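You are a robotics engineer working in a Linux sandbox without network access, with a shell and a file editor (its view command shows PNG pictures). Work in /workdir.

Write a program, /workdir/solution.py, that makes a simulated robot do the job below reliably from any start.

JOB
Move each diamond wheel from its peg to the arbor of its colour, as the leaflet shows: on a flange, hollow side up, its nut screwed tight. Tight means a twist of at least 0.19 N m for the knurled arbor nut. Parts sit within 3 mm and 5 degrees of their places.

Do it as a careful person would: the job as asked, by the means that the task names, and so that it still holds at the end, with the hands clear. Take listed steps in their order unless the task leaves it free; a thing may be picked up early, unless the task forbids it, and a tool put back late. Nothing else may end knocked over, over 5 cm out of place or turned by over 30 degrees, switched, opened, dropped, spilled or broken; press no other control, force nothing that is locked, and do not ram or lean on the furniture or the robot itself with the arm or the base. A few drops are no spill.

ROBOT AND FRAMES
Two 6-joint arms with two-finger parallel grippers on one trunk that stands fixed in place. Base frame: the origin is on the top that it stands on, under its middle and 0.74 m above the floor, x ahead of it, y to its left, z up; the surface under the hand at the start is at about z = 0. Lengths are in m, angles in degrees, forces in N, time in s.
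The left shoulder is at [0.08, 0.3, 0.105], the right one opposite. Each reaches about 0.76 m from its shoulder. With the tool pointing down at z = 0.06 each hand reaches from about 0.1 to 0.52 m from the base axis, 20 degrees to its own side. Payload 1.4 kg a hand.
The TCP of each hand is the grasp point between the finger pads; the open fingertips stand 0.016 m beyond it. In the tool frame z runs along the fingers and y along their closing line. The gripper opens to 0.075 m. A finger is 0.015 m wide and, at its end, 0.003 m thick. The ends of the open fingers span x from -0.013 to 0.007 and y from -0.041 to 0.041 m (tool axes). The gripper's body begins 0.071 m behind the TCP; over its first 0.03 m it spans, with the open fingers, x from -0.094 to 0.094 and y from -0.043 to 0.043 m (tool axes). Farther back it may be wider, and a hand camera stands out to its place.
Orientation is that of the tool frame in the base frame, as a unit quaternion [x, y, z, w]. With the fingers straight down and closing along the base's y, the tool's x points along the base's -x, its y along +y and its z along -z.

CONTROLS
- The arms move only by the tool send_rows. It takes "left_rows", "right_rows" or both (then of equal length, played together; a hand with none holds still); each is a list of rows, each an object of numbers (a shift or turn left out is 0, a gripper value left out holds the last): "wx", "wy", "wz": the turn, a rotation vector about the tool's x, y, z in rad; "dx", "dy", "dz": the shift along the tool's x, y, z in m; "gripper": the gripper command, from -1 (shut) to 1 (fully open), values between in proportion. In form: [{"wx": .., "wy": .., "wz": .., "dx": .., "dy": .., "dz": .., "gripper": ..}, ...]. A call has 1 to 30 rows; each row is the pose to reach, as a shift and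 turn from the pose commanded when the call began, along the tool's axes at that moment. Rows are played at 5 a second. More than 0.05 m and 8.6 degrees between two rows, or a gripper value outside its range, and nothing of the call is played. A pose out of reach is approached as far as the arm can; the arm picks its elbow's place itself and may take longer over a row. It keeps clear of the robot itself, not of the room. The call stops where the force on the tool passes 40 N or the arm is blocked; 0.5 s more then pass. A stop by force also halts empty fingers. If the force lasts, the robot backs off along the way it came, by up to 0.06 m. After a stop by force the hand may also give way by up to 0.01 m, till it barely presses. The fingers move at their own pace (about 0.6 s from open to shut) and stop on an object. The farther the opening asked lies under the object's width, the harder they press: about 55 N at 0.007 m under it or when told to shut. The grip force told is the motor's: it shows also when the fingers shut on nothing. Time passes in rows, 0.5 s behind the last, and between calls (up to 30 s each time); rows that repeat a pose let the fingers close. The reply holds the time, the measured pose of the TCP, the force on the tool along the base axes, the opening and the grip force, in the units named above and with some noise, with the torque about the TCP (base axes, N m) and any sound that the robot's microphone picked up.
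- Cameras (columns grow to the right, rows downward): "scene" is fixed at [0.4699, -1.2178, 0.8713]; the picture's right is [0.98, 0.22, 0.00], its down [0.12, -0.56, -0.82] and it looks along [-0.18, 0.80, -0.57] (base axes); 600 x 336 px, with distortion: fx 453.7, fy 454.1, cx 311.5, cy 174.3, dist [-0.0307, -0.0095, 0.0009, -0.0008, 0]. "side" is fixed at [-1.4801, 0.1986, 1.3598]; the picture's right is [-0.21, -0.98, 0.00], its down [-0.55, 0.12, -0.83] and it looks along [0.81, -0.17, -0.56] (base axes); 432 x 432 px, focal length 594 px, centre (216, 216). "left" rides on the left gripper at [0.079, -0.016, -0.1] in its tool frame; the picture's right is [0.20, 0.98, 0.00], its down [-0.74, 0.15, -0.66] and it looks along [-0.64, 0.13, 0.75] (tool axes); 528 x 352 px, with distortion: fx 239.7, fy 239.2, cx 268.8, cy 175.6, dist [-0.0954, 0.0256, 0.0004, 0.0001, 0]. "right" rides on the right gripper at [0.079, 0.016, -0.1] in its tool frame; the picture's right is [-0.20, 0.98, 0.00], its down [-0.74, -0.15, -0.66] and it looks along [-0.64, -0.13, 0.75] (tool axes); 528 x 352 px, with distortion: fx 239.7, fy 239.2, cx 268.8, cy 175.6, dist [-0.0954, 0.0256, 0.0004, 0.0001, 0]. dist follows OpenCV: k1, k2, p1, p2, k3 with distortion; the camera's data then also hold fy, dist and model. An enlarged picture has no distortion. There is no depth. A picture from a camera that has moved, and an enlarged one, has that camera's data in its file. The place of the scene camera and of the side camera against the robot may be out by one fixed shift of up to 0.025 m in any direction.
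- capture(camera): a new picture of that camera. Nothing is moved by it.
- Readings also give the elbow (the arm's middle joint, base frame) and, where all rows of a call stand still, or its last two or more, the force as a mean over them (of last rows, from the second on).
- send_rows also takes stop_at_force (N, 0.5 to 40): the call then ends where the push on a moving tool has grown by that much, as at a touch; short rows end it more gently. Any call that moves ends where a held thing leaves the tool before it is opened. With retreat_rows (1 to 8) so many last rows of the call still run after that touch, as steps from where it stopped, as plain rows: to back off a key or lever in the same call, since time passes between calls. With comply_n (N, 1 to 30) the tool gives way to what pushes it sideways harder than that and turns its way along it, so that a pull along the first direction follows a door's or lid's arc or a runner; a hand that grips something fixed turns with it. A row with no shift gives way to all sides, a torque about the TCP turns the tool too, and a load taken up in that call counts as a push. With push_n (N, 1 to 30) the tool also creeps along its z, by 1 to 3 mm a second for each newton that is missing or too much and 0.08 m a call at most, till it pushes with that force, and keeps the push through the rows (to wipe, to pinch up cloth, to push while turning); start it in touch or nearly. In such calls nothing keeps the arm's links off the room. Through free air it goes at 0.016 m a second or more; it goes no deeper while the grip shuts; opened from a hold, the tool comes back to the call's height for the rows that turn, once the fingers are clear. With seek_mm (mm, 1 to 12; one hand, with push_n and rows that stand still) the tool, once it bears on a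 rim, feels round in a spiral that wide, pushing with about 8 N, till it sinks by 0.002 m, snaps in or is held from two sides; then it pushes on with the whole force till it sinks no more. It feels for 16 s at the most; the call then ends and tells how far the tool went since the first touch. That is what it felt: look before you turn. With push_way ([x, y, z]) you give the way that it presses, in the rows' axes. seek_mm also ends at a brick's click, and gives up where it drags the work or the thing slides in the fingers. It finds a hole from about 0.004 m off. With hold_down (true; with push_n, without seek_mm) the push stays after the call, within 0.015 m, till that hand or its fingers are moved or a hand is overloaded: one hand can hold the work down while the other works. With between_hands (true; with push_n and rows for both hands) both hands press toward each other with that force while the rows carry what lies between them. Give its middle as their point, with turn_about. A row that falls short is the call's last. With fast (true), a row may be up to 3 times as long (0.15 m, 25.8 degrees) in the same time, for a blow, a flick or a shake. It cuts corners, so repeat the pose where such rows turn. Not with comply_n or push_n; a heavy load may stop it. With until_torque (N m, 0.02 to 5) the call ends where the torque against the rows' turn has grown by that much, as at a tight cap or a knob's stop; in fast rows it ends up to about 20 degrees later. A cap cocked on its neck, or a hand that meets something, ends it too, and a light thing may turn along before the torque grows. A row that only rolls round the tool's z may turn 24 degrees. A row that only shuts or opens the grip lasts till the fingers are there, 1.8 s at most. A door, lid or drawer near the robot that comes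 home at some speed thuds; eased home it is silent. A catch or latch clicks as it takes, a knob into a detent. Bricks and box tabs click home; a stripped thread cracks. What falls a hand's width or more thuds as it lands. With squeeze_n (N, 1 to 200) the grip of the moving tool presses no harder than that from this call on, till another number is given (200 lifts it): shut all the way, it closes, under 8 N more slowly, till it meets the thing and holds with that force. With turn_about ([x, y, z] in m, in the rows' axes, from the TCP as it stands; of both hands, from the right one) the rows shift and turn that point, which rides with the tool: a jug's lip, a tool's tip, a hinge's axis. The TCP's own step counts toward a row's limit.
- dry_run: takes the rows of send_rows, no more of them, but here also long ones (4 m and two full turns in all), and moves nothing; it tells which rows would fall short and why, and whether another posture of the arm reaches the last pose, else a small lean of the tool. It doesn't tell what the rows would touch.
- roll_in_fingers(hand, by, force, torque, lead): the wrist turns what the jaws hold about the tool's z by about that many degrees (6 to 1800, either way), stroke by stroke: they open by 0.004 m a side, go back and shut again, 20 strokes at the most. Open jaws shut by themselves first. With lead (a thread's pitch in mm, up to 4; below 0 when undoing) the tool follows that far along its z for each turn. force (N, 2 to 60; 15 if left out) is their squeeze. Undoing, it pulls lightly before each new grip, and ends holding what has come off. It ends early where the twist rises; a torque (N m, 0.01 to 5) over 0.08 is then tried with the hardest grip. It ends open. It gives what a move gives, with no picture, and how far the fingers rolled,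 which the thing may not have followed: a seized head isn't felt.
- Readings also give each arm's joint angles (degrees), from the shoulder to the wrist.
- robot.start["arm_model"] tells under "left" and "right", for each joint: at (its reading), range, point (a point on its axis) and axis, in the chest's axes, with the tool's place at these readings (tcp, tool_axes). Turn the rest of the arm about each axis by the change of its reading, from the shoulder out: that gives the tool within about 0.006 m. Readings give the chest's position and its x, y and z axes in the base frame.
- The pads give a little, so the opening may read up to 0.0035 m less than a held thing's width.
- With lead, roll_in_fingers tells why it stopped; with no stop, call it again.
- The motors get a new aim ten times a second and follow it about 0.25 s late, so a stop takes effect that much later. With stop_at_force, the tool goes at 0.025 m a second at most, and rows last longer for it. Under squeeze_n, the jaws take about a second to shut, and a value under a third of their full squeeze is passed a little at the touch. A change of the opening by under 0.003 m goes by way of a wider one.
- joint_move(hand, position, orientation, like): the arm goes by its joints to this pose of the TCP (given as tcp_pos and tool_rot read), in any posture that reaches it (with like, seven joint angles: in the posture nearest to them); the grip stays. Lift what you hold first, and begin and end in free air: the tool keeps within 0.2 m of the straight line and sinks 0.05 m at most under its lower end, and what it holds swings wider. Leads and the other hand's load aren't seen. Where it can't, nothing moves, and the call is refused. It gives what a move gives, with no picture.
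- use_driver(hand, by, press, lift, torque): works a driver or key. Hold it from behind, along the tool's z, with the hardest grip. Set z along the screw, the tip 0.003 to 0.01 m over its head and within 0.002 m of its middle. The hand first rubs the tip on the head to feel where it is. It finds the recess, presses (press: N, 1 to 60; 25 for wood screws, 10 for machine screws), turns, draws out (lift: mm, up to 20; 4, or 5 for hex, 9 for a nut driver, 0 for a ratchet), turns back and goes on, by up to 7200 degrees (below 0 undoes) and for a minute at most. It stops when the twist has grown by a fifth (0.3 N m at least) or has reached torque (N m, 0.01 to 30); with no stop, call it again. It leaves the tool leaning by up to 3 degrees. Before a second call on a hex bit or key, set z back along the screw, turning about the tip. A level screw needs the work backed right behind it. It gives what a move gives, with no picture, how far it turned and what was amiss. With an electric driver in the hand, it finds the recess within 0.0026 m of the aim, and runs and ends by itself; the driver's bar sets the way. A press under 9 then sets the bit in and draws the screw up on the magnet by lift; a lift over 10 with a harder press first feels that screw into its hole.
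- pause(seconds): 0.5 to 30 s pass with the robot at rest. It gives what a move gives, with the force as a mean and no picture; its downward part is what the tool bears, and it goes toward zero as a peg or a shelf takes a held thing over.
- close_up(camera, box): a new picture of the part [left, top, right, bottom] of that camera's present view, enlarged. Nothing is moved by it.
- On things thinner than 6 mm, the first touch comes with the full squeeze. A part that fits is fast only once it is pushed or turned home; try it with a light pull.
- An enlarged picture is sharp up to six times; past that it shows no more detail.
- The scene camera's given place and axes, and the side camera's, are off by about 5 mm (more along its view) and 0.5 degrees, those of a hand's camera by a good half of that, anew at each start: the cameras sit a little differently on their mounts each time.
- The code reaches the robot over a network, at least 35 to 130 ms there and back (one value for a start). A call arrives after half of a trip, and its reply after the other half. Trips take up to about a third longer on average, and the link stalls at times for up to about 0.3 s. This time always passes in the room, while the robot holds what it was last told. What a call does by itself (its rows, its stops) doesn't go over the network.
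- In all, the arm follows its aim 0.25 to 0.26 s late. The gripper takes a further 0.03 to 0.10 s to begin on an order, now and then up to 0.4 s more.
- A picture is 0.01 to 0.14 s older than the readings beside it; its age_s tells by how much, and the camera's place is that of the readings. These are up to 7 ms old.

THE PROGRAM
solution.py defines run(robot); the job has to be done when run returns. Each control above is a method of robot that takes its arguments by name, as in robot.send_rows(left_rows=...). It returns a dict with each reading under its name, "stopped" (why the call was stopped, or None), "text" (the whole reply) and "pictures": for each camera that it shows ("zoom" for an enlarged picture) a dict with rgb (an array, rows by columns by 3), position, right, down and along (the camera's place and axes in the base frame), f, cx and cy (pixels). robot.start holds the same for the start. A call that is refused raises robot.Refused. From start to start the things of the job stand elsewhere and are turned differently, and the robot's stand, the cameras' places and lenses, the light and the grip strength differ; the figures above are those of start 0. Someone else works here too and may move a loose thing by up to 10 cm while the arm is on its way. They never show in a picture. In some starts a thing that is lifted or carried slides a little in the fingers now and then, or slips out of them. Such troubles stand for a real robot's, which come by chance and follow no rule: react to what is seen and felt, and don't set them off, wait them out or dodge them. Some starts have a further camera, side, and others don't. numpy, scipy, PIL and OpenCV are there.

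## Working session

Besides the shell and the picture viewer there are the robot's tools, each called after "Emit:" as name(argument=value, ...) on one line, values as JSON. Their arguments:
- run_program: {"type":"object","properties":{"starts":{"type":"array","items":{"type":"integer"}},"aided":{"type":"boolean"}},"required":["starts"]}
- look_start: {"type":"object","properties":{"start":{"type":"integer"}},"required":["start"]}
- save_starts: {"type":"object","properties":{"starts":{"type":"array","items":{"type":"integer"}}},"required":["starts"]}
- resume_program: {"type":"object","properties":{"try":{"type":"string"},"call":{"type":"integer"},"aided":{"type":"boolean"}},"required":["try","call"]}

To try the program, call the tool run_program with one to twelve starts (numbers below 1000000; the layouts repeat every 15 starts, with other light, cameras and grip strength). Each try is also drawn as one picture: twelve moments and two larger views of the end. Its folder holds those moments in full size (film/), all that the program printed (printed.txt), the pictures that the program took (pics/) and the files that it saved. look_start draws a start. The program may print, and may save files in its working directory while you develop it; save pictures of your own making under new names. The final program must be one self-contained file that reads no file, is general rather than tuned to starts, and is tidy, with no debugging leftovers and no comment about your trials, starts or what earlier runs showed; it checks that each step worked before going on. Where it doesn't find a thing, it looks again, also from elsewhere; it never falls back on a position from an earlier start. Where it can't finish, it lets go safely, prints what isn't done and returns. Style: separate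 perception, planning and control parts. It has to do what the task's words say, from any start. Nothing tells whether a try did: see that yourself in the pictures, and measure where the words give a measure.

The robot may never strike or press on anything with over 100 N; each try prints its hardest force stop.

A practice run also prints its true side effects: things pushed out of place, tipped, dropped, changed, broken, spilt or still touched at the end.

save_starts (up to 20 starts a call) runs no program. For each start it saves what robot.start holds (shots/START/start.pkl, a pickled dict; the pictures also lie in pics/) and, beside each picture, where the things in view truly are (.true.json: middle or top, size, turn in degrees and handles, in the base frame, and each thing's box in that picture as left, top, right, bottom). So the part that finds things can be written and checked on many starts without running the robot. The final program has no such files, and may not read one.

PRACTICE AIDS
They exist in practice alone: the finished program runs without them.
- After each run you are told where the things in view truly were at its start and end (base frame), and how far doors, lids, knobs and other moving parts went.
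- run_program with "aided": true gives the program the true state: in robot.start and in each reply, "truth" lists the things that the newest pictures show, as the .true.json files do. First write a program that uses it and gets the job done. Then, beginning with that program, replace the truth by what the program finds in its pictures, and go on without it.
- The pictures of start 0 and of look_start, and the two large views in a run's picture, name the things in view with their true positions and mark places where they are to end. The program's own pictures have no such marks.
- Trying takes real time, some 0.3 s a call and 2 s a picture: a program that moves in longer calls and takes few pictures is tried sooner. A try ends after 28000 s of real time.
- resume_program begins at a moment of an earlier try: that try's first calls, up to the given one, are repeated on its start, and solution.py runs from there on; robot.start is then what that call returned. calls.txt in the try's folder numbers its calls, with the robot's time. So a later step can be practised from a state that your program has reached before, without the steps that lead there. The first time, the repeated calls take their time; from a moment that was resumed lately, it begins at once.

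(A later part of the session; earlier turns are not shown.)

```bash
cd /workdir; cat src/50_room.py src/55_motion.py src/60_grips.py
```

```text
# ------------------------------------------------------------------ planning: the room

# Boxes (middle, half size): the arbor plate, the feed rack, and the neighbouring workplace.
BLOCKS = np.array([[(0, 0, 0), (0.2, 0.055, 0.012)], [(0, PEG_ROW, 0), (0.2, 0.04, 0.008)],
                   [(0.44, 0.03, 0), (0.06, 0.06, 0.027)], [(0.9, 0.1, 0), (0.4, 0.17, 0.095)],
                   [(0.9, 0.36, 0), (0.39, 0.14, 0.28)]])
POLE = [((-0.035, 0, 0), (-0.035, 0, 0.06), 0.052), ((-0.035, 0, 0.06), (-0.17, 0, 0.62), 0.03)]


def rod_distance(points, a, b, radius):
    along = np.clip((points - a) @ (b - a) / ((b - a) @ (b - a)), 0, 1)
    return length(points - a - along[..., None] * (b - a)) - radius


class Room:
    """What is known of the fixtures, the parts and all else that is in the way."""

    def __init__(self, stand):
        self.stand = stand           # the pose of the robot's base frame
        self.arbors = [Body("arbor", ARBOR, shift((i - 1) * PITCH), c) for i, c in enumerate(ARBOR_COLOURS)]
        self.pegs = [Body("peg", PEG, shift(i * PITCH, PEG_ROW)) for i in (-1, 0, 1)]
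        self.fixtures = self.arbors + self.pegs + [Body("plate", PLATES, shift())]
        self.parts, self.missing, self.leaflets = [], [], []
        self.cameras = {}            # the fixed ones: pose and covariance

    def bodies(self):
        return self.fixtures + self.parts

    def marks(self):
        """The things whose places are sure enough to find a camera by."""
        return self.fixtures + [part for part in self.parts if part.seat and part.kind != "nut"]

    def all_of(self, kind):
        return [part for part in self.parts if part.kind == kind]

    def on(self, arbor, kind):
        return next((part for part in self.all_of(kind) if part.seat is arbor), None)

    def post_in(self, part):
        """The arbor or peg that goes through a part's bore."""
        return next((post for post in self.arbors + self.pegs if length((part.at - post.at)[:2]) < 5 * MM), None)

    def place(self, part, frame):
        """Note where a part was seen, and whether it sits there as it should."""
        part.pose, part.held, part.seat = frame, False, None
        if part in self.missing:
            self.missing.remove(part)
            self.parts.append(part)
        post, level = self.post_in(part), lean(frame) < 4 * DEG
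        above = part.at[2] - (PEG_SEAT if post in self.pegs else SEATS[part.kind])
        if post and level and -2.5 * MM < above < (8 if part.kind == "nut" else 2.5) * MM:
            if post in self.pegs or (part.colour in (None, post.colour) and not self.on(post, part.kind)):
                part.seat = post
        part.cov = (THREADED if part.kind == "nut" else SEATED) if part.seat else LOOSE if level else ASKEW

    def lose(self, part):
        part.held, part.seat = False, None
        self.parts.remove(part)
        self.missing.append(part)

    def distance(self, points, ignore=()):
        """How far points are from the nearest thing that stands on the bench."""
        best = WALL_Y - points[..., 1]
        for middle, half in BLOCKS:
            best = np.minimum(best, corner_distance(abs(points - middle) - half))
        for frame in self.leaflets:
            inside = local(frame, points)
            beyond = np.concatenate([abs(inside) - LEAFLET_SIZE, local(LEAFLET_FACE, inside)[..., 2:]], -1)
            best = np.minimum(best, beyond.max(-1) - 3 * MM)
        inside = local(self.stand, points)
        for a, b, radius in POLE:
            best = np.minimum(best, rod_distance(inside, np.array(a), np.array(b), radius))
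        foot = np.stack([inside[..., 0] - 0.06, abs(inside[..., 1]) - 0.3, inside[..., 2]], -1)
        best = np.minimum(best, corner_distance(abs(foot) - (0.04, 0.102, 0.012)))
        best = np.minimum(best, rod_distance(foot, 0 * UP, 0.1 * UP, 0.055))
        low = points[..., 2] < 0.15
        nearest, points = best[low], points[low]
        for body in self.arbors + self.pegs + self.parts:
            near = (abs(points[:, :2] - body.at[:2]) < 0.1).all(1)
            if near.any() and not body.held and body not in ignore:
                nearest[near] = np.minimum(nearest[near], body.shape.distance(local(body.pose, points[near])))
        best[low] = nearest
        return best

    @staticmethod
    def ground(point):
        """The height of the bench, or of the plate on it, under a point."""
        return max([0] + [half[2] for middle, half in BLOCKS[:2] if (abs(point - middle) < half)[:2].all()])

    def in_sight(self, points, eye):
        """Which points no known thing hides from the eye."""
        steps = np.linspace(0.02, 0.6, 20)[:, None, None]
        rays = points + np.minimum(steps, length(eye - points)[:, None]) * unit(eye - points)
        seen = (self.distance(rays, self.bodies()) > 0).all(0)
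        for body in self.bodies():
            seen &= ~body.shape.hides(local(body.pose, points), local(body.pose, eye), 3 * MM)
        return seen

# ------------------------------------------------------------------- planning: motions

# Balls (x, y, z, radius) in millimetres that cover a finger, from its inner face, and the gripper.
FINGER_BALLS = np.array([(x, y, z, r) for z, y, r, xs in (
    (13.3, 1.5, 2.2, (-4, 0, 4.3)), (6, 2, 3.5, (-9, -3, 3.5)), (-4, 2.5, 5, (-15, -6, 2.5)),
    (-17, 4, 7.5, (-26, -13, 1)), (-34, 8, 12, (-40, -21, -2)), (-56, 11, 18, (-58, -32, -7))) for x in xs])
PALM_BALLS = np.array([(x, y, -94, 33) for x in (-70, -28) for y in (-32, 0, 32)]
                      + [(-44, 0, -128, 40), (-44, 0, -166, 46), (5, 0, -118, 18), (45, 0, -112, 18)])
CLEAR = 12 * MM                      # kept free round the arm while it travels
CRUISE = 58 * MM                     # above anything that lies loose on the bench


def spaced(corners, step):
    """Joints along a chain of corners, at most that far apart."""
    parts = [np.linspace(a, b, 2 + int(abs(b - a).max() / step))[1:] for a, b in zip(corners, corners[1:])]
    return np.vstack([corners[0]] + parts)


def travel(a, b):
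    """Roughly how far the hand goes between two postures."""
    return length((a - b) * (0.35, 0.3, 0.25, 0.15, 0.12, 0.05))


def cheapest_way(cost):
    """The nodes from the first to the second of a graph; none if they are not joined."""
    reached, before = dijkstra(cost, indices=1, return_predecessors=True)
    way = [0] if np.isfinite(reached[0]) else []
    while way and way[-1] != 1:
        way.append(before[way[-1]])
    return way


class Mover:
    """Finds free postures and routes for one arm."""

    def __init__(self, room, model):
        self.room, self.model = room, model
        self.other_arm = np.zeros((0, 3)), np.zeros(0)

    def hand_balls(self, opening, load=None):
        """Centres in the tool's frame and radii; load is a held part with its pose in that frame."""
        balls = [FINGER_BALLS * (1, side, 1, 1) * MM + (0, side * opening / 2, 0, 0) for side in (1, -1)]
        balls += [PALM_BALLS * MM, np.r_[carry(self.model.mount, (0, 0, -0.012)), 0.026]]
        for _, radius, bottom, top in load[0].shape.tubes if load else ():
            skin = np.vstack([circle(12) * radius + UP * bottom, circle(12) * radius + UP * top,
                              circle(4) * radius / 2 + UP * bottom])
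            balls.append(np.c_[carry(load[1], skin), np.zeros(len(skin))])
        balls = np.vstack(balls)
        return balls[:, :3], balls[:, 3]

    def balls(self, joints, hand):
        """Balls that cover the arm in the room; those of the hand come last."""
        links = self.model.links(joints)
        shoulder, elbow, wrist, knuckle = (link[..., :3, 3] for link in links[1:5])
        crook = elbow - 0.06 * links[2][..., :3, 0]
        motor = knuckle - 0.055 * links[3][..., :3, 0]
        rods = (shoulder, elbow, (0.3, 0.55, 0.8, 1)), (crook, wrist, (0.1, 0.35, 0.6, 0.8, 1)), (wrist, motor, (1,))
        arm = np.stack([a + t * (b - a) for a, b, along in rods for t in along], -2)
        held = hand[0] @ np.swapaxes(links[5][..., :3, :3], -1, -2) + links[5][..., None, :3, 3]
        return np.concatenate([arm, held], -2), np.r_[np.full(arm.shape[-2], 0.048), hand[1]]

    def clearance(self, joints, hand, ignore=(), bench=0.0):
        """For each posture, the least room round the arm; the bench counts as lower by that much."""
        centres, radii = self.balls(joints, hand)
        room = np.minimum(self.room.distance(centres, ignore), centres[..., 2] + bench)
        others, sizes = self.other_arm
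        near = length(others - centres.reshape(-1, 3)[::len(radii) // 3, None]).min(0, initial=9) < 0.35
        for centre, size in zip(others[near], sizes[near]):
            room = np.minimum(room, length(centres - centre) - size - 0.015)
        own = length(centres[..., 10:, None, :] - centres[..., None, :3, :]).min(-1) - 0.05
        room[..., 10:] = np.minimum(room[..., 10:], own)
        return (room - radii)[..., 1:].min(-1)

    def lifted(self, joints):
        """Postures with the hand raised from this one."""
        tool = self.model.tool(joints)
        across = self.model.links(joints)[1][:3, 1]
        tries = [nudge(tool, np.r_[-tilt * DEG * across, 0, 0, rise])
                 for rise in (0.025, 0.05, 0.085) for tilt in (0, 10, 22)]
        return self.model.joints_for(np.array(tries))

    def route(self, start, goal, hand, ignore=()):
        """Corners of a short way between two postures that keeps clear and high, or None."""
        random = np.random.default_rng(0)
        ends = np.vstack([self.lifted(start), self.lifted(goal)])
        ends = np.vstack([start, goal, ends[joint_room(ends) > 2 * DEG]])
        mix = random.random((220, 1))
        more = ends[random.integers(len(ends), size=220)] * mix + ends[random.integers(len(ends), size=220)] * (1 - mix)
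        more += random.normal((0, -8, 0, -6, 0, 0), (12, 12, 12, 12, 5, 25), (220, 6)) * DEG * 2 * random.random((220, 1))
        more = more[joint_room(more) > 2 * DEG]
        nodes = np.vstack([ends, more[self.clearance(more, hand, ignore) > 2 * CLEAR]])
        tight = np.minimum(self.clearance(nodes[:2], hand, ignore), CLEAR) - 1.5 * MM
        cost = travel(nodes[:, None], nodes) + 0.03
        checked = np.zeros(cost.shape, bool)
        for patience in range(200, 0, -1):
            way = cheapest_way(cost)
            legs = [(a, b) for a, b in zip(way, way[1:]) if not checked[a, b]]
            if not legs or (patience < 170 and cheapest_way(np.where(checked, cost, np.inf))):
                break
            for a, b in legs:
                checked[a, b] = checked[b, a] = True
                cost[a, b] = cost[b, a] = cost[a, b] + self.toll(nodes[[a, b]], nodes[:2], tight, hand, ignore)
        way = cheapest_way(np.where(checked, cost, np.inf))
        return nodes[way] if way else None

    def toll(self, leg, ends, tight, hand, ignore):
        """The extra cost of a leg for going low or near things; the route's ends may be tight."""
        joints = spaced(leg, 2 * DEG)
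        room = self.clearance(joints, hand, ignore)
        needed = np.minimum((tight + 0.25 * travel(joints[:, None], ends)).min(1), CLEAR)
        if (room < needed).any():
            return np.inf
        centres, radii = self.balls(joints, hand)
        low = (centres[..., 2] - radii).min(-1) < CRUISE
        sideways = length(np.diff(centres[:, 10, :2], axis=0))
        return sideways @ (4 * low[1:] + 3 * np.clip(2 - room[1:] / CLEAR, 0, 1))

    def rest_posture(self):
        """A high, folded posture that faces away from the arbors."""
        postures = np.array([(swing, -30, 75, 80, 0, 0) for swing in range(-60, 61, 15)]) * DEG
        room = np.minimum(self.clearance(postures, self.hand_balls(FULL_OPENING)), 0.06)
        return postures[np.argmax(20 * room + length(self.model.tool(postures)[:, :2, 3]) - 0.1 * abs(postures[:, 0]))]

    def viewpoint(self, points, weights, random):
        """A free posture from which the hand's camera sees much of some points, from a new angle."""
        postures = random.uniform((-100, -25, 50, 35, -40, -105), (100, 50, 120, 84, 40, 105), (1500, 6)) * DEG
        tools = self.model.tool(postures)
        postures = postures[(abs(tools[:, 2, 3] - 0.21) < 0.08) & (tools[:, 2, 2] < -0.6)]
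        postures = postures[self.clearance(postures, self.hand_balls(FULL_OPENING)) > 0.045]
        cameras = self.model.tool(postures) @ self.model.lens()
        shown = np.array([well_shown(camera, points) for camera in cameras])
        earlier = np.array([reading for reading, *_ in self.model.sightings if reading is not None]).reshape(-1, 6)
        novelty = 0.3 + length(postures[:, None, 3:] - earlier[-4:, 3:]).min(1, initial=1)
        best = np.argsort(-novelty * (shown @ weights))[:8]
        gains = [novelty[i] * weights[shown[i]] @ self.room.in_sight(points[shown[i]], cameras[i, :3, 3]) for i in best]
        return postures[best[np.argmax(gains)]]

# --------------------------------------------------------------------- planning: grips

Grip = namedtuple("Grip", "hold width opening tilt")     # hold: the part's pose in the tool's frame
Reach = namedtuple("Reach", "cost grip place opening joints")
Goal = namedtuple("Goal", "pose rise arbor")
Transfer = namedtuple("Transfer", "cost arm pick goal")
MOUNTING_TILT = 31 * DEG
PICK_RISE = 32 * MM
HOVER = 13 * MM                      # of a held part over a stud


def grips_of(part):
    """The ways to hold a part, with the tool tilted about its closing line."""
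    most = 130 if part.kind == "nut" else 55
    grips = []
    for tilt in np.arange(-most, most + 1, 5) * DEG:
        if part.kind == "wheel":
            touches = [((0, side * 34, 20.5), (-2, 0, 8), 7, 24) for side in (1, -1)]
        elif part.kind == "flange":
            touches = [((0, 0, 3 + 6.2 * abs(np.sin(tilt)) + 4.8 * np.cos(tilt)), (0, 0, 10.5), 50, 75)]
        else:
            touches = [((0, 0, 35), (0, 0, 4), 38, 62)]
        grips += [Grip(hinge(1, np.pi + tilt, np.array(pad) * MM) @ shift(*-np.array(spot) * MM), width * MM, opening * MM, tilt)
                  for spot, pad, width, opening in touches]
    return sorted(grips, key=lambda grip: abs(grip.tilt))


def reaches(mover, grip, place, rise, ignore=(), spare=2 * MM):
    """The ways for the hand to come straight down on a part at a place, best first.

    The part is round, so that any turn of it about its own axis will do.
    """
    places = place @ hinge(2, np.arange(0, 360, 7.5) * DEG)
    tools = places @ inverse(grip.hold)
    steps = np.array([shift(z=height) for height in np.linspace(0, rise, 3)])
    joints = mover.model.joints_for(steps @ tools[:, None])
    slack = joint_room(joints).min(1)
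    usable = np.flatnonzero((slack > 2.5 * DEG) & (tools[:, 2, 2] < -0.4) & (abs(tools[:, 2, 1]) < 0.45))
    found = {}
    for share in (0.4, 0.65, 1):
        opening = grip.width + share * (grip.opening - grip.width)
        room = mover.clearance(joints[usable], mover.hand_balls(opening), ignore, 8 * MM).min(1) if len(usable) else usable
        for i, free in zip(usable, room):
            cost = (3 * (1 + tools[i, 2, 2]) + 0.5 * abs(grip.tilt) + 4 * abs(tools[i, 2, 1]) + 0.1 * joints[i, 0, 5] ** 2
                    + max(0, 1 - slack[i] / (8 * DEG)) + 2 * max(0, 1 - free / (10 * MM)) + (1 - share) ** 2 * 2)
            if free > spare and cost < found.get(i, (np.inf,))[0]:
                found[i] = Reach(cost, grip, places[i], opening, joints[i, -1])
        usable = usable[room > spare]
    return sorted(found.values(), key=lambda reach: reach.cost)


def best_picks(mover, part, place, most_tilt=np.pi):
    """The best way to take a part with each grip that is not much worse than the best."""
    picks = []
    for grip in grips_of(part):
        least = 0.5 * abs(grip.tilt) + 3 * (1 - np.cos(abs(grip.tilt) - lean(place)))
        if abs(grip.tilt) <= most_tilt and least < min([3] + [pick.cost + 0.3 for pick in picks]):
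            picks += reaches(mover, grip, place, PICK_RISE, [part])[:1]
    return sorted(picks, key=lambda pick: pick.cost)


def arbor_goal(part, arbor):
    """Where a part is let go on an arbor, and from how far above it comes."""
    height = THREAD_TOP if part.kind == "nut" else SEATS[part.kind]
    return Goal(shift(z=height) @ arbor.pose, STUD_TOP + HOVER - height, arbor)


def plan_direct(arm, part, place, goal):
    """The best way for an arm to bring a part from a place to an arbor, or None."""
    options = [Transfer(pick.cost + put.cost, arm, pick, goal)
               for pick in best_picks(arm.mover, part, place, MOUNTING_TILT)[:5]
               for put in reaches(arm.mover, pick.grip, goal.pose, goal.rise, [part])[:1]]
    return min(options, key=lambda option: option.cost, default=None)


def free_spots(room, part, arms):
    """Free places on the bench that are handy for all those arms, the handiest first."""
    spots = level_grid((-0.42, -0.24), (0.34, 0.26), 0, 0.02).reshape(-1, 3)
    free = np.min([room.distance(spots + UP * z, [part]) for z in (5 * MM, 35 * MM)], 0) - part.shape.radius
    cost = sum((length(spots - arm.model.foot[:3, 3]) - 0.3) ** 2 for arm in arms)
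    cost += 0.03 * length(spots - part.at) - 0.3 * np.minimum(free, 0.06)
    chosen = []
    for i in np.argsort(cost):
        if free[i] > 0.025 and len(chosen) < 12 and all(length(spots[i] - spot) > 0.06 for spot in chosen):
            chosen.append(spots[i])
    return chosen


def plan_transfer(room, arms, part, arbor):
    """The next move of a part on its way to an arbor: straight there, or to a handier place.

    The first arm is the one that works at the arbors.
    """
    goal = arbor_goal(part, arbor)
    direct = plan_direct(arms[0], part, part.pose, goal)
    if direct:
        return direct
    picks = [(pick.cost + 1.5 * rank, arm, pick) for rank, arm in enumerate(arms)
             for pick in best_picks(arm.mover, part, part.pose)[:4]]
    lying = [hinge(2, heading * DEG) @ hinge(0, np.pi / 2, (0, 0.022, part.shape.radius)) for heading in range(0, 360, 45)]
    for turns in ([shift()], lying) if part.kind == "nut" and lean(part.pose) > 2 else ([shift()],):
        for cost, arm, pick in sorted(picks, key=lambda option: option[0]):
            for spot, turn in itertools.product(free_spots(room, part, {arm, arms[0]}), turns):
                stop = Goal(shift(*spot) @ turn, PICK_RISE, None)
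                if reaches(arm.mover, pick.grip, stop.pose, stop.rise, [part]):
                    if turns is lying or plan_direct(arms[0], part, stop.pose, goal):
                        return Transfer(cost, arm, pick, stop)
    return plan_direct(arms[1], part, part.pose, goal)


def plan_stroke(mover, nut, arbor):
    """A grip on a seated nut, and its turns from the start of the longest stroke to its end."""
    best = []
    for grip in grips_of(nut)[:7]:
        ways = sorted(reaches(mover, grip, shift(z=SEATS["nut"]) @ arbor.pose, 8 * MM, [nut]), key=lambda way: way.joints[5])
        breaks = [i for i in range(1, len(ways)) if ways[i].joints[5] - ways[i - 1].joints[5] > 12 * DEG]
        for first, last in zip([0] + breaks, breaks + [len(ways)]):
            best = max(best, ways[first:last], key=len)
        if len(best) >= 20:
            break
    spare = max(0, len(best) - 27) // 2
    return best[spare:len(best) - spare]
```

```bash
cd /workdir; cat src/70_arm.py; cat dev/wrap.py; cat dev/ed.py; cat lg
```

```text
# ------------------------------------------------------------------- control: the arms

class Arm:
    """One arm: its readings, and moves that allow for the friction in its joints."""

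    def __init__(self, robot, name, room):
        self.robot, self.name = robot, name
        mount = inverse(tool_reading(robot.start, name)) @ camera_pose(robot.start["pictures"][name])
        self.model = Calibration(room.stand @ FEET[name], mount)
        self.mover = Mover(room, self.model)
        # How far each motor's command leads the joint while it turns down, and up.
        self.lead = np.array([(-0.5, -1.25, -1.2, -1.3, -0.95, -0.8), (0.5, 1.05, 1.0, 1.4, 0.95, 0.8)]) * DEG
        self.load = None             # the held part and its pose in the tool's frame
        self.grip = None             # the grip with which it was taken
        self.sense = np.zeros(6)
        self.read(robot.start)
        self.command, self.in_step = self.reading, False

    def read(self, reply):
        self.reading = solve_joints(inverse(FEET[self.name]) @ tool_reading(reply, self.name))
        self.opening = reply[f"{self.name}_gripper_width"]
        self.twist = np.dot(reply[f"{self.name}_moment"], tool_reading(reply, self.name)[:3, 2])
        return reply

    @property
    def joints(self):
        return self.model.joints(self.reading, self.sense)

    @property
    def tool(self):
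        return self.model.tool(self.joints)

    def balls(self):
        return self.mover.balls(self.joints, self.mover.hand_balls(self.opening))

    def holds(self):
        return self.opening > self.grip.width / 2

    def track_load(self):
        if self.load:
            self.load[0].pose = self.tool @ self.load[1]

    def relax(self):
        """Command the posture that the arm is in, so that rows have a known start."""
        joints = np.clip(self.reading, JOINT_LOW, JOINT_HIGH)
        tool = FEET[self.name] @ link_poses(joints)[-1]
        angles = joints / DEG * ((-1, 1, 1, 1, -1, -1) if self.name == "left" else 1) + (0, 0, 0, 0, 90, 0)
        self.read(self.robot.joint_move(
            hand=self.name, position=tool[:3, 3].tolist(), like=np.insert(angles, 2, 0).tolist(),
            orientation=Rotation.from_matrix(tool[:3, :3]).as_quat().tolist()))
        self.command, self.in_step = joints, True

    def play(self, commands, opening=None, **options):
        """Send the motors through commanded postures. Gives why the arm stopped early, or None."""
        if not self.in_step:
            self.relax()
        commands = np.clip([self.command, *commands], JOINT_LOW, JOINT_HIGH)
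        tools = link_poses(commands)[-1]
        steps = gap(tools[:-1], tools[1:])
        pieces = 1 + np.maximum(length(steps[:, :3]) / (8 * DEG), length(steps[:, 3:]) / 0.045).astype(int)
        commands = np.vstack([np.linspace(a, b, n + 1)[1:] for a, b, n in zip(commands, commands[1:], pieces)])
        grip = {} if opening is None else {"gripper": float(np.clip(2 * opening / FULL_OPENING - 1, -1, 1))}
        for batch in np.array_split(commands, -(-len(commands) // 30)):
            moves = gap(np.eye(4), inverse(link_poses(self.command)[-1]) @ link_poses(batch)[-1])
            rows = [dict(zip(("wx", "wy", "wz", "dx", "dy", "dz"), move.tolist()), **grip) for move in moves]
            reply = self.read(self.robot.send_rows(**{f"{self.name}_rows": rows}, **options))
            self.command = batch[-1]
            if reply["stopped"] or "out of reach" in reply["text"]:
                self.in_step = False
                return reply["stopped"] or "out of reach"
        return None

    def paced(self, corners, stride):
        """Postures for rows along a chain of corners, gently started and ended."""
        path = spaced([self.joints, *corners], 0.5 * DEG)
        tools = self.model.tool(path)
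        steps = gap(tools[:-1], tools[1:])
        covered = np.r_[0, np.cumsum(np.maximum(length(steps[:, 3:]), 0.25 * length(steps[:, :3])) + 1e-9)]
        ramp = np.arange(1, 4 + int(covered[-1] / stride))
        pace = np.cumsum(np.minimum(np.minimum(ramp / 2, ramp[::-1] / 4), 1))
        return np.stack([np.interp(covered[-1] * pace / pace[-1], covered, joint) for joint in path.T], -1)

    def follow(self, corners, stride, opening=None, free=True, **options):
        """Go through postures, each joint led by what its friction takes, and come to rest.

        Where the move is free of contact, what it misses by corrects the leads.
        """
        resting = self.lead.mean(0)
        joints, sense, commands = self.joints, np.zeros(6), []
        for wanted in self.paced(corners, stride):
            turning = abs(wanted - joints) > 0.08 * DEG
            sense, joints = np.where(turning, np.sign(wanted - joints), sense), np.where(turning, wanted, joints)
            commands.append(joints + np.choose(sense.astype(int) + 1, (self.lead[0], resting, self.lead[1])))
        before = self.reading
        stopped = self.play(commands + commands[-1:] * 3 + [joints + resting], opening, **options)
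        self.sense = np.where((sense != 0) & (abs(self.reading - before) > 0.15 * DEG), sense, self.sense)
        if stopped and not options:
            raise Setback(f"the {self.name} arm was stopped: {stopped}")
        if free and not stopped:
            miss = np.clip(joints - self.joints, -0.8 * DEG, 0.8 * DEG)
            self.lead += np.array([sense < 0, sense > 0]) * miss * np.where(abs(self.reading - before) < DEG, 1, 0.6)

    def travel_to(self, joints, opening=None, ignore=()):
        hand = self.mover.hand_balls(max(self.opening, opening or 0), self.load)
        route = self.mover.route(self.joints, joints, hand, ignore)
        if route is None:
            raise Setback(f"the {self.name} arm finds no free way")
        self.follow(route[1:], 0.035, opening)

    def slide_to(self, tool, opening=None, free=True):
        """Take the tool along a straight line."""
        line = nudge(self.tool, np.linspace(0, 1, 9)[1:, None] * gap(self.tool, tool))
        joints = self.model.joints_for(line)
        if joint_room(joints[-1]) < -2 * DEG:
            raise Setback(f"the {self.name} arm cannot reach")
        self.follow(joints, 0.009, opening, free)

    def swings(self, point):
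        """How a point of the tool's frame moves with each joint."""
        return (self.model.tool(self.joints + 1e-4 * np.eye(6)) @ np.r_[point, 1] - self.tool @ np.r_[point, 1])[:, :3] / 1e-4

    def trim(self, point, target, across, along):
        """Bring a point of the tool's frame to a target: across by the wrist, up or down by the shoulder."""
        used = [1, 3, 4]
        for _ in range(8):
            swings = self.swings(point)[used]
            turns = np.linalg.solve(swings.T, target - carry(self.tool, point))
            turns *= abs(turns) * length(swings) > (along, across, across)
            if not turns.any():
                return True
            self.follow([self.joints + np.clip(turns, -3 * DEG, 3 * DEG) @ np.eye(6)[used]], 0.005)
        return False

    def set_jaws(self, opening, **options):
        self.play([self.command] * (5 if options else 2), opening, **options)
"""Logging wrapper round the library."""
import os,sys,time,re,traceback
import lib
from lib import *
from log import *
import truth as TR
from show import overlay
np.set_printoptions(suppress=True,linewidth=220)
G={}
def true_parts(robot):
    S=G['S'];out=[]
    for t in robot.last.get('truth',[]):
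        for k in('flange','wheel','nut'):
            if k in t['name']:out.append((k,local(S,t['centre']),t.get('tilt'),t.get('yaw')))
    return out
def near_truth(part):
    ts=[t for t in true_parts(G['robot']) if t[0]==part.kind]
    if not ts or part.pose is None:return ''
    t=min(ts,key=lambda t:length(t[1]-part.middle))
    return f'true-seen {mm(t[1]-part.middle)} tilt {t[2]} yaw {t[3]}'
def wrap(cls,name,before=None,after=None):
    f=getattr(cls,name)
    def g(*a,**k):
        t=time.process_time();b=before(*a,**k) if before else None
        r=f(*a,**k)
        if after:after(r,b,time.process_time()-t,*a,**k)
        return r
    setattr(cls,name,g)
def L(*a):
    G['t']=G['robot'].last.get('time',G.get('t',0));log(f"#{G['robot'].n} t{G['t']:.0f}",re.sub(' +',' ',' '.join(map(str,a)).replace('np.float64','').replace('array','')))
def snap(tag,room):
    sh=G['shot'];n=G['robot'].n
    cv2.imwrite(f'o/{n:04}_{tag}.jpg',np.hstack([cv2.resize(overlay(v,sh.camera,room.bodies()),(528,352)) for v in sh.views])[...,::-1])
def install():
    os.makedirs('o',exist_ok=True)
    def a_follow(r,j,t,arm,c,*a,**k):L('  mv',arm.name[0],dg(c[-1]-j).round(1),'err',dg(arm.joints-c[-1]).round(1),mm(arm.tool[:3,3]-arm.model.tool(c[-1])[:3,3]),'F',G['robot'].last[arm.name+'_force'],'tw',round(arm.twist,2),'w',mm(arm.opening))
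    wrap(Arm,'follow',lambda arm,*a,**k:arm.joints,a_follow)
    wrap(Arm,'set_jaws',None,lambda r,b,t,arm,o,**k:L('  jaws',mm(o),mm(arm.opening)))
    wrap(Arm,'trim',None,lambda r,b,t,arm,p,target,*a:L(' trim',r,mm(carry(arm.tool,p)-target)))
    wrap(Mover,'route',None,lambda r,b,t,m,s,g,*a,**k:L(' route',None if r is None else len(r),dg(g).round(0),f'{t:.1f}s'))
    def a_look(sh,b,t,eyes,arm,focus=None):
        G['shot']=sh;g=gap(b[0],sh.camera);L(' look',arm.name[0],len(arm.model.sightings)>b[1],dg(g[:3]),mm(g[3:]),f'{t:.1f}s')
    wrap(Eyes,'look',lambda e,arm,focus=None:(arm.model.expect(arm.reading,arm.sense)[0],len(arm.model.sightings)),a_look)
    wrap(Eyes,'study_fingers',None,lambda r,b,t,e,arm:L(' fingers',r,dg(arm.model.values[6:12]),mm(arm.model.values[27:])))
    def a_fit(r,b,t,*a,**k):G['support']=r[0]
    wrap(Eyes,'best_fit',None,a_fit)
    def a_measure(r,b,t,e,arm,part):
        L('MEASURE',part,r,round(G['support'],2),mm(part.at),'moved',mm(part.at-b),'lean',dg(lean(part.pose)),'seat',part.seat,near_truth(part));snap('measure',e.room)
    wrap(Eyes,'measure',lambda e,arm,part:part.at.copy(),a_measure)
    def a_load(r,b,t,e,arm,*a):
        part=arm.load[0];g=gap(b,arm.load[1]);L('LOAD',part,r,round(G['support'],2),mm(part.at),'slip',dg(g[:3]),mm(g[3:]),'lean',dg(lean(part.pose)),near_truth(part));snap('load',e.room)
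    wrap(Eyes,'measure_load',lambda e,arm,*a:arm.load[1],a_load)
    def a_ident(r,b,t,e,shot,part,spot):
        trial=Body(part.kind,part.shape,r[1],part.colour)
        L(' ident',part,mm(spot),round(r[0],2),None if r[1] is None else (mm(trial.at),dg(lean(r[1]))),near_truth(trial),f'{t:.1f}s')
        if r[1] is not None:cv2.imwrite(f"o/{G['robot'].n:04}_ident.jpg",overlay(shot.views[-1],shot.camera,[trial])[...,::-1])
    wrap(Eyes,'identify',None,a_ident)
    def a_search(r,b,t,e,name,shot):G['shot']=shot;L('SEARCH missing',[str(p) for p in e.room.missing],f'{t:.1f}s');snap('search',e.room)
    wrap(Eyes,'search',None,a_search)
    def a_plan(r,b,t,room,arms,part,arbor):
        L('PLAN',part,mm(part.at),'->',arbor,None if r is None else (r.arm.name,round(r.cost,2),dg(r.pick.grip.tilt),mm(r.pick.opening),dg(r.pick.joints).round(0),mm(r.goal.pose[:3,3])),f'{t:.1f}s')
    wrap(lib,'plan_transfer',None,a_plan)
    for n in('take','put','thread_on','lower','screw'):
        wrap(Skills,n,(lambda n:lambda *a,**k:L('==',n))(n))
    wrap(Skills,'test_twist',None,lambda r,b,t,*a:L('TWIST',r))
    def b_step(job,*a):
        L('STEP',*a);r=job.robot
        for o in [job,job.eyes]+job.arms:o.robot=None
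        try:pickle.dump(job,open(f'o/{r.n:04}_job.pkl','wb'))
        finally:
            for o in [job,job.eyes]+job.arms:o.robot=r
    wrap(Job,'step',b_step);wrap(Job,'recover',b_step)
    def say(*a):L('PRINT',*a);G.setdefault('said',{}).setdefault(re.sub(r'Setback: |stopped in row \d+ \(\w+ hand\): |; the commanded.*|the \w+ arm was stopped: ','',a[0])[:60],[]).append(G['robot'].n)
    lib.print=say
def begin(robot):
    robot=G['robot']=Rec(robot);N=int(re.search(r'start(\d+)',os.getcwd()).group(1));G['S']=TR.station(N);G['N']=N
    install();return robot
def run(robot):
    robot=begin(robot)
    try:lib.run(robot)
    except Exception:
        L(traceback.format_exc());print(traceback.format_exc()[-900:])
    L('END');print(*[f'{k} {v[:4]}x{len(v)};' for k,v in G.get('said',{}).items()],'calls',robot.n,'real',round(time.time()-T0),'cpu',round(time.process_time()))
import glob,os
def rep(old,new,count=1):
    hits=[p for p in sorted(glob.glob('/workdir/src/*.py')) if old in open(p).read()]
    n=sum(open(p).read().count(old) for p in hits)
    assert n==count,(n,old)
    for p in hits:
        s=open(p).read();open(p,'w').write(s.replace(old,new))
def between(a,b,new):
    hits=[p for p in sorted(glob.glob('/workdir/src/*.py')) if a in open(p).read()];assert len(hits)==1,(hits,a)
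    s=open(hits[0]).read();assert s.count(a)==1,a
    i=s.index(a);j=s.index(b,i+1) if b else len(s)
    open(hits[0],'w').write(s[:i]+new+s[j:])
import atexit;atexit.register(lambda:os.system('/workdir/build.sh'))
#!/bin/bash
# lg RUN FROM TO [exclude-regex]
awk -v a=$2 -v b=$3 '{n=substr($2,2)+0} n>=a && n<=b' /workdir/runs/$1/log.txt | grep -Ev "${4:-XXXX}" | cut -c7-${W:-190}
```

```bash
cd /workdir; cat src/80_job.py
```

```text
# ----------------------------------------------------------------- control: the skills

def upright_at(arm, point, wanted=UP):
    """The tool's pose that puts the held part's foot at a point, with its axis as wanted."""
    part = arm.tool @ arm.load[1]
    part = nudge(part, np.r_[np.cross(part[:3, 2], wanted), point - part[:3, 3]])
    return part @ inverse(arm.load[1])


class Skills:
    """What one hand does with a part: take it, put it down, set it on an arbor, screw it tight."""

    def __init__(self, room, eyes, arm):
        self.room, self.eyes, self.arm = room, eyes, arm

    def rise(self, height):
        self.arm.slide_to(shift(z=height) @ self.arm.tool, free=False)

    def take(self, part, pick):
        """Take a part as planned. Tells whether it still lay as the plan has it."""
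        arm = self.arm
        arm.travel_to(pick.joints, pick.opening)
        if not self.eyes.measure(arm, part):
            return False
        turn, moved = np.cross(pick.place[:3, 2], part.pose[:3, 2]), part.at - pick.place[:3, 3]
        tool = nudge(pick.place, np.r_[turn, moved]) @ inverse(pick.grip.hold)
        if length(moved) > 6 * MM or length(turn) > 6 * DEG:
            return False
        pads = np.array((0, 0, 0.01))
        arm.trim(pads, carry(tool, pads) + UP * PICK_RISE, 2.5 * MM, 12 * MM)
        arm.slide_to(shift(z=2.5 * MM) @ tool)
        arm.trim(pads, carry(tool, pads), 1.2 * MM, 1.3 * MM)
        if length(carry(arm.tool, pads) - carry(tool, pads)) > 5 * MM:
            raise Setback(f"the fingers did not get round the {part}")
        arm.set_jaws(0, squeeze_n=200)
        if abs(arm.opening - pick.grip.width) > 4 * MM:
            arm.set_jaws(pick.opening)
            raise Setback(f"the fingers did not close on the {part}")
        hold = inverse(arm.tool) @ part.pose
        hold = nudge(hold, np.r_[np.cross(hold[:3, 2], hold[:3, 2] * (1, 0, 1)), 0, pick.grip.hold[1, 3] - hold[1, 3], 0])
        post = self.room.post_in(part)
        part.held, part.seat, arm.load, arm.grip = True, None, (part, hold), pick.grip
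        self.rise(max(PICK_RISE, post.shape.height + HOVER - part.at[2] if post else 0))
        return True

    def see_load(self, goal):
        part = self.arm.load[0]
        if not self.arm.holds():
            raise Setback(f"the {part} slipped out of the fingers")
        focus = [ball_round(goal.arbor.at + UP * 0.02, 0.04)] if goal.arbor else []
        if not self.eyes.measure_load(self.arm, focus):
            raise Setback(f"the {part} does not show clearly in the fingers")

    def put(self, goal):
        """Carry the held part to a goal, let it go there and see that it stays."""
        arm, part = self.arm, self.arm.load[0]
        for _ in range(3):
            hold = arm.load[1]
            ways = reaches(arm.mover, arm.grip._replace(hold=hold), goal.pose, goal.rise, spare=0)
            if not ways:
                raise Setback(f"the {part} cannot be put down as it is held")
            arm.travel_to(ways[0].joints)
            self.see_load(goal)
            if length(gap(hold, arm.load[1]) * (0.05, 0.05, 0.05, 1, 1, 1)) < 8 * MM:
                break
        if goal.arbor:
            self.thread_on(goal)
        self.lower(goal)
        arm.set_jaws(ways[0].opening)
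        arm.load = None
        self.room.place(part, goal.pose)
        if part.kind != "nut" or not goal.arbor:
            self.rise(goal.rise)
        if not self.eyes.measure(arm, part) or part.seat is not goal.arbor:
            raise Setback(f"the {part} did not come to rest as it should")

    def thread_on(self, goal):
        """Bring the held part's bore over the stud and down until the stud is inside."""
        arm, top = self.arm, goal.arbor.at + UP * STUD_TOP
        for _ in range(3):
            arm.slide_to(upright_at(arm, top + UP * 6 * MM))
            self.see_load(goal)
            mouth = arm.load[1][:3, 3]
            sinking = arm.swings(mouth)[1]
            arm.trim(mouth, top + sinking * 4 * MM / sinking[2], 0.6 * MM, 2 * MM)
            drop = (carry(arm.tool, mouth) - top)[2] + 7 * MM
            pressed = arm.joints - np.eye(6)[1] * drop / sinking[2]
            arm.follow([pressed], 3 * MM, free=False)
            for radius in (1.2 * MM, 2.5 * MM, 0):
                if carry(arm.tool, mouth)[2] < top[2] - 4.5 * MM:
                    return
                if radius:
                    rocking = circle(8)[:, :2] * radius / length(arm.swings(mouth)[3:5]) @ np.eye(6)[3:5]
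                    arm.follow([pressed, *(pressed + rocking), pressed], radius * 0.6, free=False)
            self.rise(HOVER)
        raise Setback(f"the {arm.load[0]} did not go over the stud")

    def lower(self, goal):
        """Let the held part down until it is on its seat, or all but."""
        arm, foot = self.arm, goal.pose[:3, 3]
        for press in (0, 2 * MM, 4 * MM):
            arm.slide_to(upright_at(arm, foot - UP * press, goal.pose[:3, 2]), free=False)
            if (arm.tool @ arm.load[1])[2, 3] < foot[2] + 1.5 * MM:
                break

    def screw(self, nut):
        """Run a nut down its thread stroke by stroke, until it is on the wheel and stands the twist."""
        arm, arbor = self.arm, nut.seat
        ways = plan_stroke(arm.mover, nut, arbor)
        if len(ways) < 6:
            raise Setback("the hand has no room to turn the nut")
        hold, middle = ways[0].grip.hold, len(ways) // 2
        opening = ways[0].grip.width + 18 * MM

        def postures(height):
            return arm.model.joints_for(np.array([shift(z=height - SEATS["nut"]) @ way.place @ inverse(hold) for way in ways]))

        def take_hold(index, height, squeeze):
            stroke = postures(height + MM)
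            here = np.argmin(abs(stroke[:, 5] - arm.joints[5]))
            arm.follow(stroke[np.linspace(here, index, abs(here - index) + 1).round().astype(int)], 0.033)
            arm.trim(hold[:3, 3], arbor.at + UP * (height + MM), 1.8 * MM, 2.5 * MM)
            arm.set_jaws(0, squeeze_n=squeeze)
            if abs(arm.opening - ways[0].grip.width) > 4 * MM:
                arm.set_jaws(opening)
                raise Setback("the fingers did not close on the nut")

        if length(arm.tool[:3, 3] - carry(nut.pose, UP * 0.04)) > 0.012:
            above = reaches(arm.mover, ways[0].grip, nut.pose, PICK_RISE, [nut])
            if not above:
                raise Setback("the hand has no room above the nut")
            arm.travel_to(above[0].joints, opening)
            arm.slide_to(above[0].place @ inverse(hold))
        arm.set_jaws(opening)
        height = np.clip(nut.at[2], SEATS["nut"], THREAD_TOP)
        advance = THREAD_LEAD * (len(ways) - 1) / 48
        for _ in range(int(10 * MM / advance)):
            take_hold(0, height, TURNING_SQUEEZE)
            height = max(height - advance, SEATS["nut"])
            arm.follow(postures(height - 1.5 * MM), 0.033, free=False)
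            resisted = -arm.twist > 0.2
            arm.set_jaws(opening)
            if resisted:
                take_hold(middle - 1, height, 200)
                twist = self.test_twist(arbor)
                arm.set_jaws(opening)
                if twist > PROOF_TWIST:
                    break
        else:
            twist = 0
        self.rise(PICK_RISE)
        self.room.place(nut, shift(z=height) @ arbor.pose)
        if not self.eyes.measure(arm, nut) or nut.seat is not arbor or nut.at[2] > SEATS["nut"] + 2.5 * MM:
            raise Setback("the nut did not come down on the wheel")
        if twist <= PROOF_TWIST:
            raise Setback("the nut did not get tight")
        nut.tight = True

    def test_twist(self, arbor):
        """Turn the held nut a little farther. Gives the twist that it stood."""
        arm = self.arm
        tool, offset = arm.tool, arm.command - arm.joints
        for turn in np.arange(4, 21, 2) * DEG:
            turned = arbor.pose @ hinge(2, -turn) @ inverse(arbor.pose) @ tool
            arm.play([arm.model.joints_for(turned) + offset] * 3)
            if -arm.twist > PROOF_TWIST:
                break
        return -arm.twist


TURNING_SQUEEZE = 25                 # N: the pads slip on the knurl before the thread takes harm
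PROOF_TWIST = 0.55                   # N m as read: the 0.19 asked for, the wrist's friction and a margin


# -------------------------------------------------------------------- control: the job

def first_look(pictures):
    """The room as some pictures show it, or None where the station does not show in them."""
    views = {name: View(picture) for name, picture in pictures.items()}
    cameras = {name: camera_pose(picture) for name, picture in pictures.items()}
    plate = find_plate(views.values(), cameras.values())
    if plate is None:
        return None
    room = Room(inverse(plate))
    shots = {name: Shot([views[name]], room.stand @ cameras[name], spread((3 if name in FEET else 1) * DEG, 19 * MM))
             for name in views}
    for peg, colour in zip(room.pegs, wheel_order(shots.values())):
        room.missing.append(Body("wheel", WHEEL, None, colour))
        room.place(room.missing[0], shift(z=PEG_SEAT) @ peg.pose)
    room.missing = [Body(kind, SHAPES[kind], None) for kind in ("nut", "flange") for _ in room.arbors]
    aligned = {}
    for name, shot in shots.items():
        camera = align_by_paint(views[name], shot.camera, shot.cov, room.bodies())
        fit = fit_scene(shot.views, camera, shot.cov, room.bodies(), 5 * MM)
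        if sum(is_seen(fit, body) for body in room.bodies() if body.colour is not None) >= 2:
            aligned[name] = Shot(shot.views, fit.camera, fit.camera_cov)
    leaflet = find_leaflet([shot for name, shot in aligned.items() if name != "side"])
    if leaflet is None:
        return None
    plates = np.array([cameras[name] @ inverse(shot.camera) for name, shot in aligned.items()])
    row = np.array([0.1 if name in FEET else 1 for name in aligned]) @ plates[:, :3, 0]
    room.stand = inverse(hinge(2, np.arctan2(row[1], row[0]), plates[:, :3, 3].mean(0) * (1, 1, 0)))
    room.leaflets = [leaflet]
    room.cameras = {name: shot[1:] for name, shot in aligned.items() if name not in FEET}
    return room


class Job:
    """The whole job: look round, then flanges, wheels and nuts, each step tried again if it fails."""

    def __init__(self, robot, room):
        self.robot, self.room = robot, room
        self.arms = sorted((Arm(robot, name, room) for name in FEET), key=lambda arm: length(arm.model.foot[:2, 3]))
        self.eyes = Eyes(robot, room, self.arms)
        self.random = np.random.default_rng(0)
        self.working, self.awake = None, []
        self.setbacks = Counter()

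    def use(self, arm):
        """Make an arm the working one: the other goes to rest, and this one gets to know itself."""
        other = next(each for each in self.arms if each is not arm)
        if self.working is not arm:
            other.mover.other_arm = arm.balls()
            other.travel_to(other.mover.rest_posture())
            arm.mover.other_arm = other.balls()
            other.mover.other_arm = arm.mover.balls(arm.mover.rest_posture(), arm.mover.hand_balls(FULL_OPENING))
            self.working = arm
        if arm not in self.awake:
            self.wake(arm)
        return Skills(self.room, self.eyes, arm)

    def wake(self, arm):
        """Look at the station and at the fingers from several postures, to learn the arm's errors."""
        marks = np.array([post.at + UP * 0.075 for post in self.room.arbors + self.room.pegs])
        views = fingers = 0
        for turn in range(10):
            arm.travel_to(arm.mover.viewpoint(marks, np.ones(len(marks)), self.random), (0.045, 0.025, 0.06)[turn % 3])
            known = len(arm.model.sightings)
            shot = self.eyes.look(arm)
            if len(arm.model.sightings) > known:
                views += 1
                self.eyes.search(arm.name, shot)
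            fingers += fingers < 3 and self.eyes.study_fingers(arm)
            if views >= 4 and (fingers >= 3 or turn >= 6):
                self.awake.append(arm)
                return
        raise Setback(f"the {arm.name} hand's camera does not see the station")

    def survey(self, enough):
        """Look over the bench, from one place after another, until enough has been found."""
        room, arm = self.room, self.working
        cells = level_grid((-0.48, -0.3), (0.44, 0.38), 0.02, 0.03).reshape(-1, 3)
        cells = cells[room.distance(cells) > 5 * MM]
        weights = sum(np.exp(-(length(cells - (0, 0.05, 0)) / 0.45) ** 2) if part.pose is None
                      else 0.1 + 10 * np.exp(-(length((cells - part.at)[:, :2]) / 0.11) ** 2) for part in room.missing)
        for turn in range(16):
            for name in room.cameras if turn % 4 == 2 and not enough() else ():
                self.eyes.overlook(name)
            if enough():
                return
            if turn in (8, 12):
                arm = self.use(next(each for each in self.arms if each is not arm)).arm
            arm.travel_to(arm.mover.viewpoint(cells, weights, self.random))
            shot = self.eyes.look(arm)
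            self.eyes.search(arm.name, shot)
            weights = weights * np.where(well_shown(shot.camera, cells) & room.in_sight(cells, shot.camera[:3, 3]), 0.1, 1)

    def choices(self, kind):
        """Pairs of a loose part and an arbor that is ready for it, the most promising first."""
        room, below = self.room, list(SHAPES)[:list(SHAPES).index(kind)]
        arbors = [a for a in room.arbors if not room.on(a, kind) and all(room.on(a, lower) for lower in below)]
        pairs = [(part, arbor) for part in room.all_of(kind) for arbor in arbors
                 if part.seat not in room.arbors and part.colour in (None, arbor.colour)]
        foot = self.arms[0].model.foot[:3, 3]
        return sorted(pairs, key=lambda pair: (self.setbacks[pair[0]], length(pair[0].at - foot), -length(pair[1].at - foot)))

    def step(self, kind):
        """One piece of work towards having that kind of part on every arbor."""
        room = self.room
        for nut in room.all_of("nut") if kind == "nut" else ():
            if nut.seat in room.arbors and not nut.tight and self.setbacks[nut] < 8:
                self.setbacks[nut] += 1
                return self.use(self.arms[0]).screw(nut)
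        if any(part.kind == kind for part in room.missing) and (self.setbacks[kind] < 2 or not self.choices(kind)):
            self.survey(lambda: all(part.kind != kind for part in room.missing))
            self.setbacks[kind] += any(part.kind == kind for part in room.missing)
        for part, arbor in self.choices(kind):
            transfer = plan_transfer(room, self.arms, part, arbor)
            if transfer and transfer.arm not in self.awake:
                return self.use(transfer.arm)
            if transfer:
                skills = self.use(transfer.arm)
                self.setbacks[part] += 1
                if skills.take(part, transfer.pick):
                    skills.put(transfer.goal)
                self.setbacks[part] -= 1
                return None
        raise Setback(f"no {kind} can be brought to its arbor")

    def recover(self):
        """After a setback: put down what is still held, and get the hand clear."""
        arm = self.working
        if arm is None:
            return
        skills = Skills(self.room, self.eyes, arm)
        if arm.load and not arm.holds():
            arm.track_load()
            self.room.lose(arm.load[0])
            arm.load = None
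        if arm.tool[2, 3] < 0.11:
            skills.rise(PICK_RISE)
        for spot in free_spots(self.room, arm.load[0], [arm]) if arm.load else ():
            goal = Goal(shift(*spot), PICK_RISE, None)
            if reaches(arm.mover, arm.grip._replace(hold=arm.load[1]), goal.pose, goal.rise):
                return skills.put(goal)

    def undone(self, kind):
        return [arbor for arbor in self.room.arbors
                if not self.room.on(arbor, kind) or (kind == "nut" and not self.room.on(arbor, kind).tight)]

    def attempt(self, action, *arguments):
        for _ in range(3):
            try:
                return action(*arguments)
            except (Setback, self.robot.Refused) as trouble:
                print(f"Setback: {trouble}.")
                action, arguments = self.recover, ()

    def work(self):
        for name in self.room.cameras:
            self.eyes.overlook(name)
        self.attempt(self.use, self.arms[0])
        self.attempt(self.survey, lambda: not self.room.missing)
        for kind in SHAPES:
            for _ in range(24):
                if not self.undone(kind) or self.setbacks[kind] > 2:
                    break
                self.attempt(self.step, kind)
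        self.attempt(lambda: self.working.travel_to(self.working.mover.rest_posture()))
        for kind in SHAPES:
            for arbor in self.undone(kind):
                print(f"Not done: the {kind} of the {arbor}.")


def run(robot):
    room = first_look(robot.start["pictures"])
    Job(robot, room).work()
```

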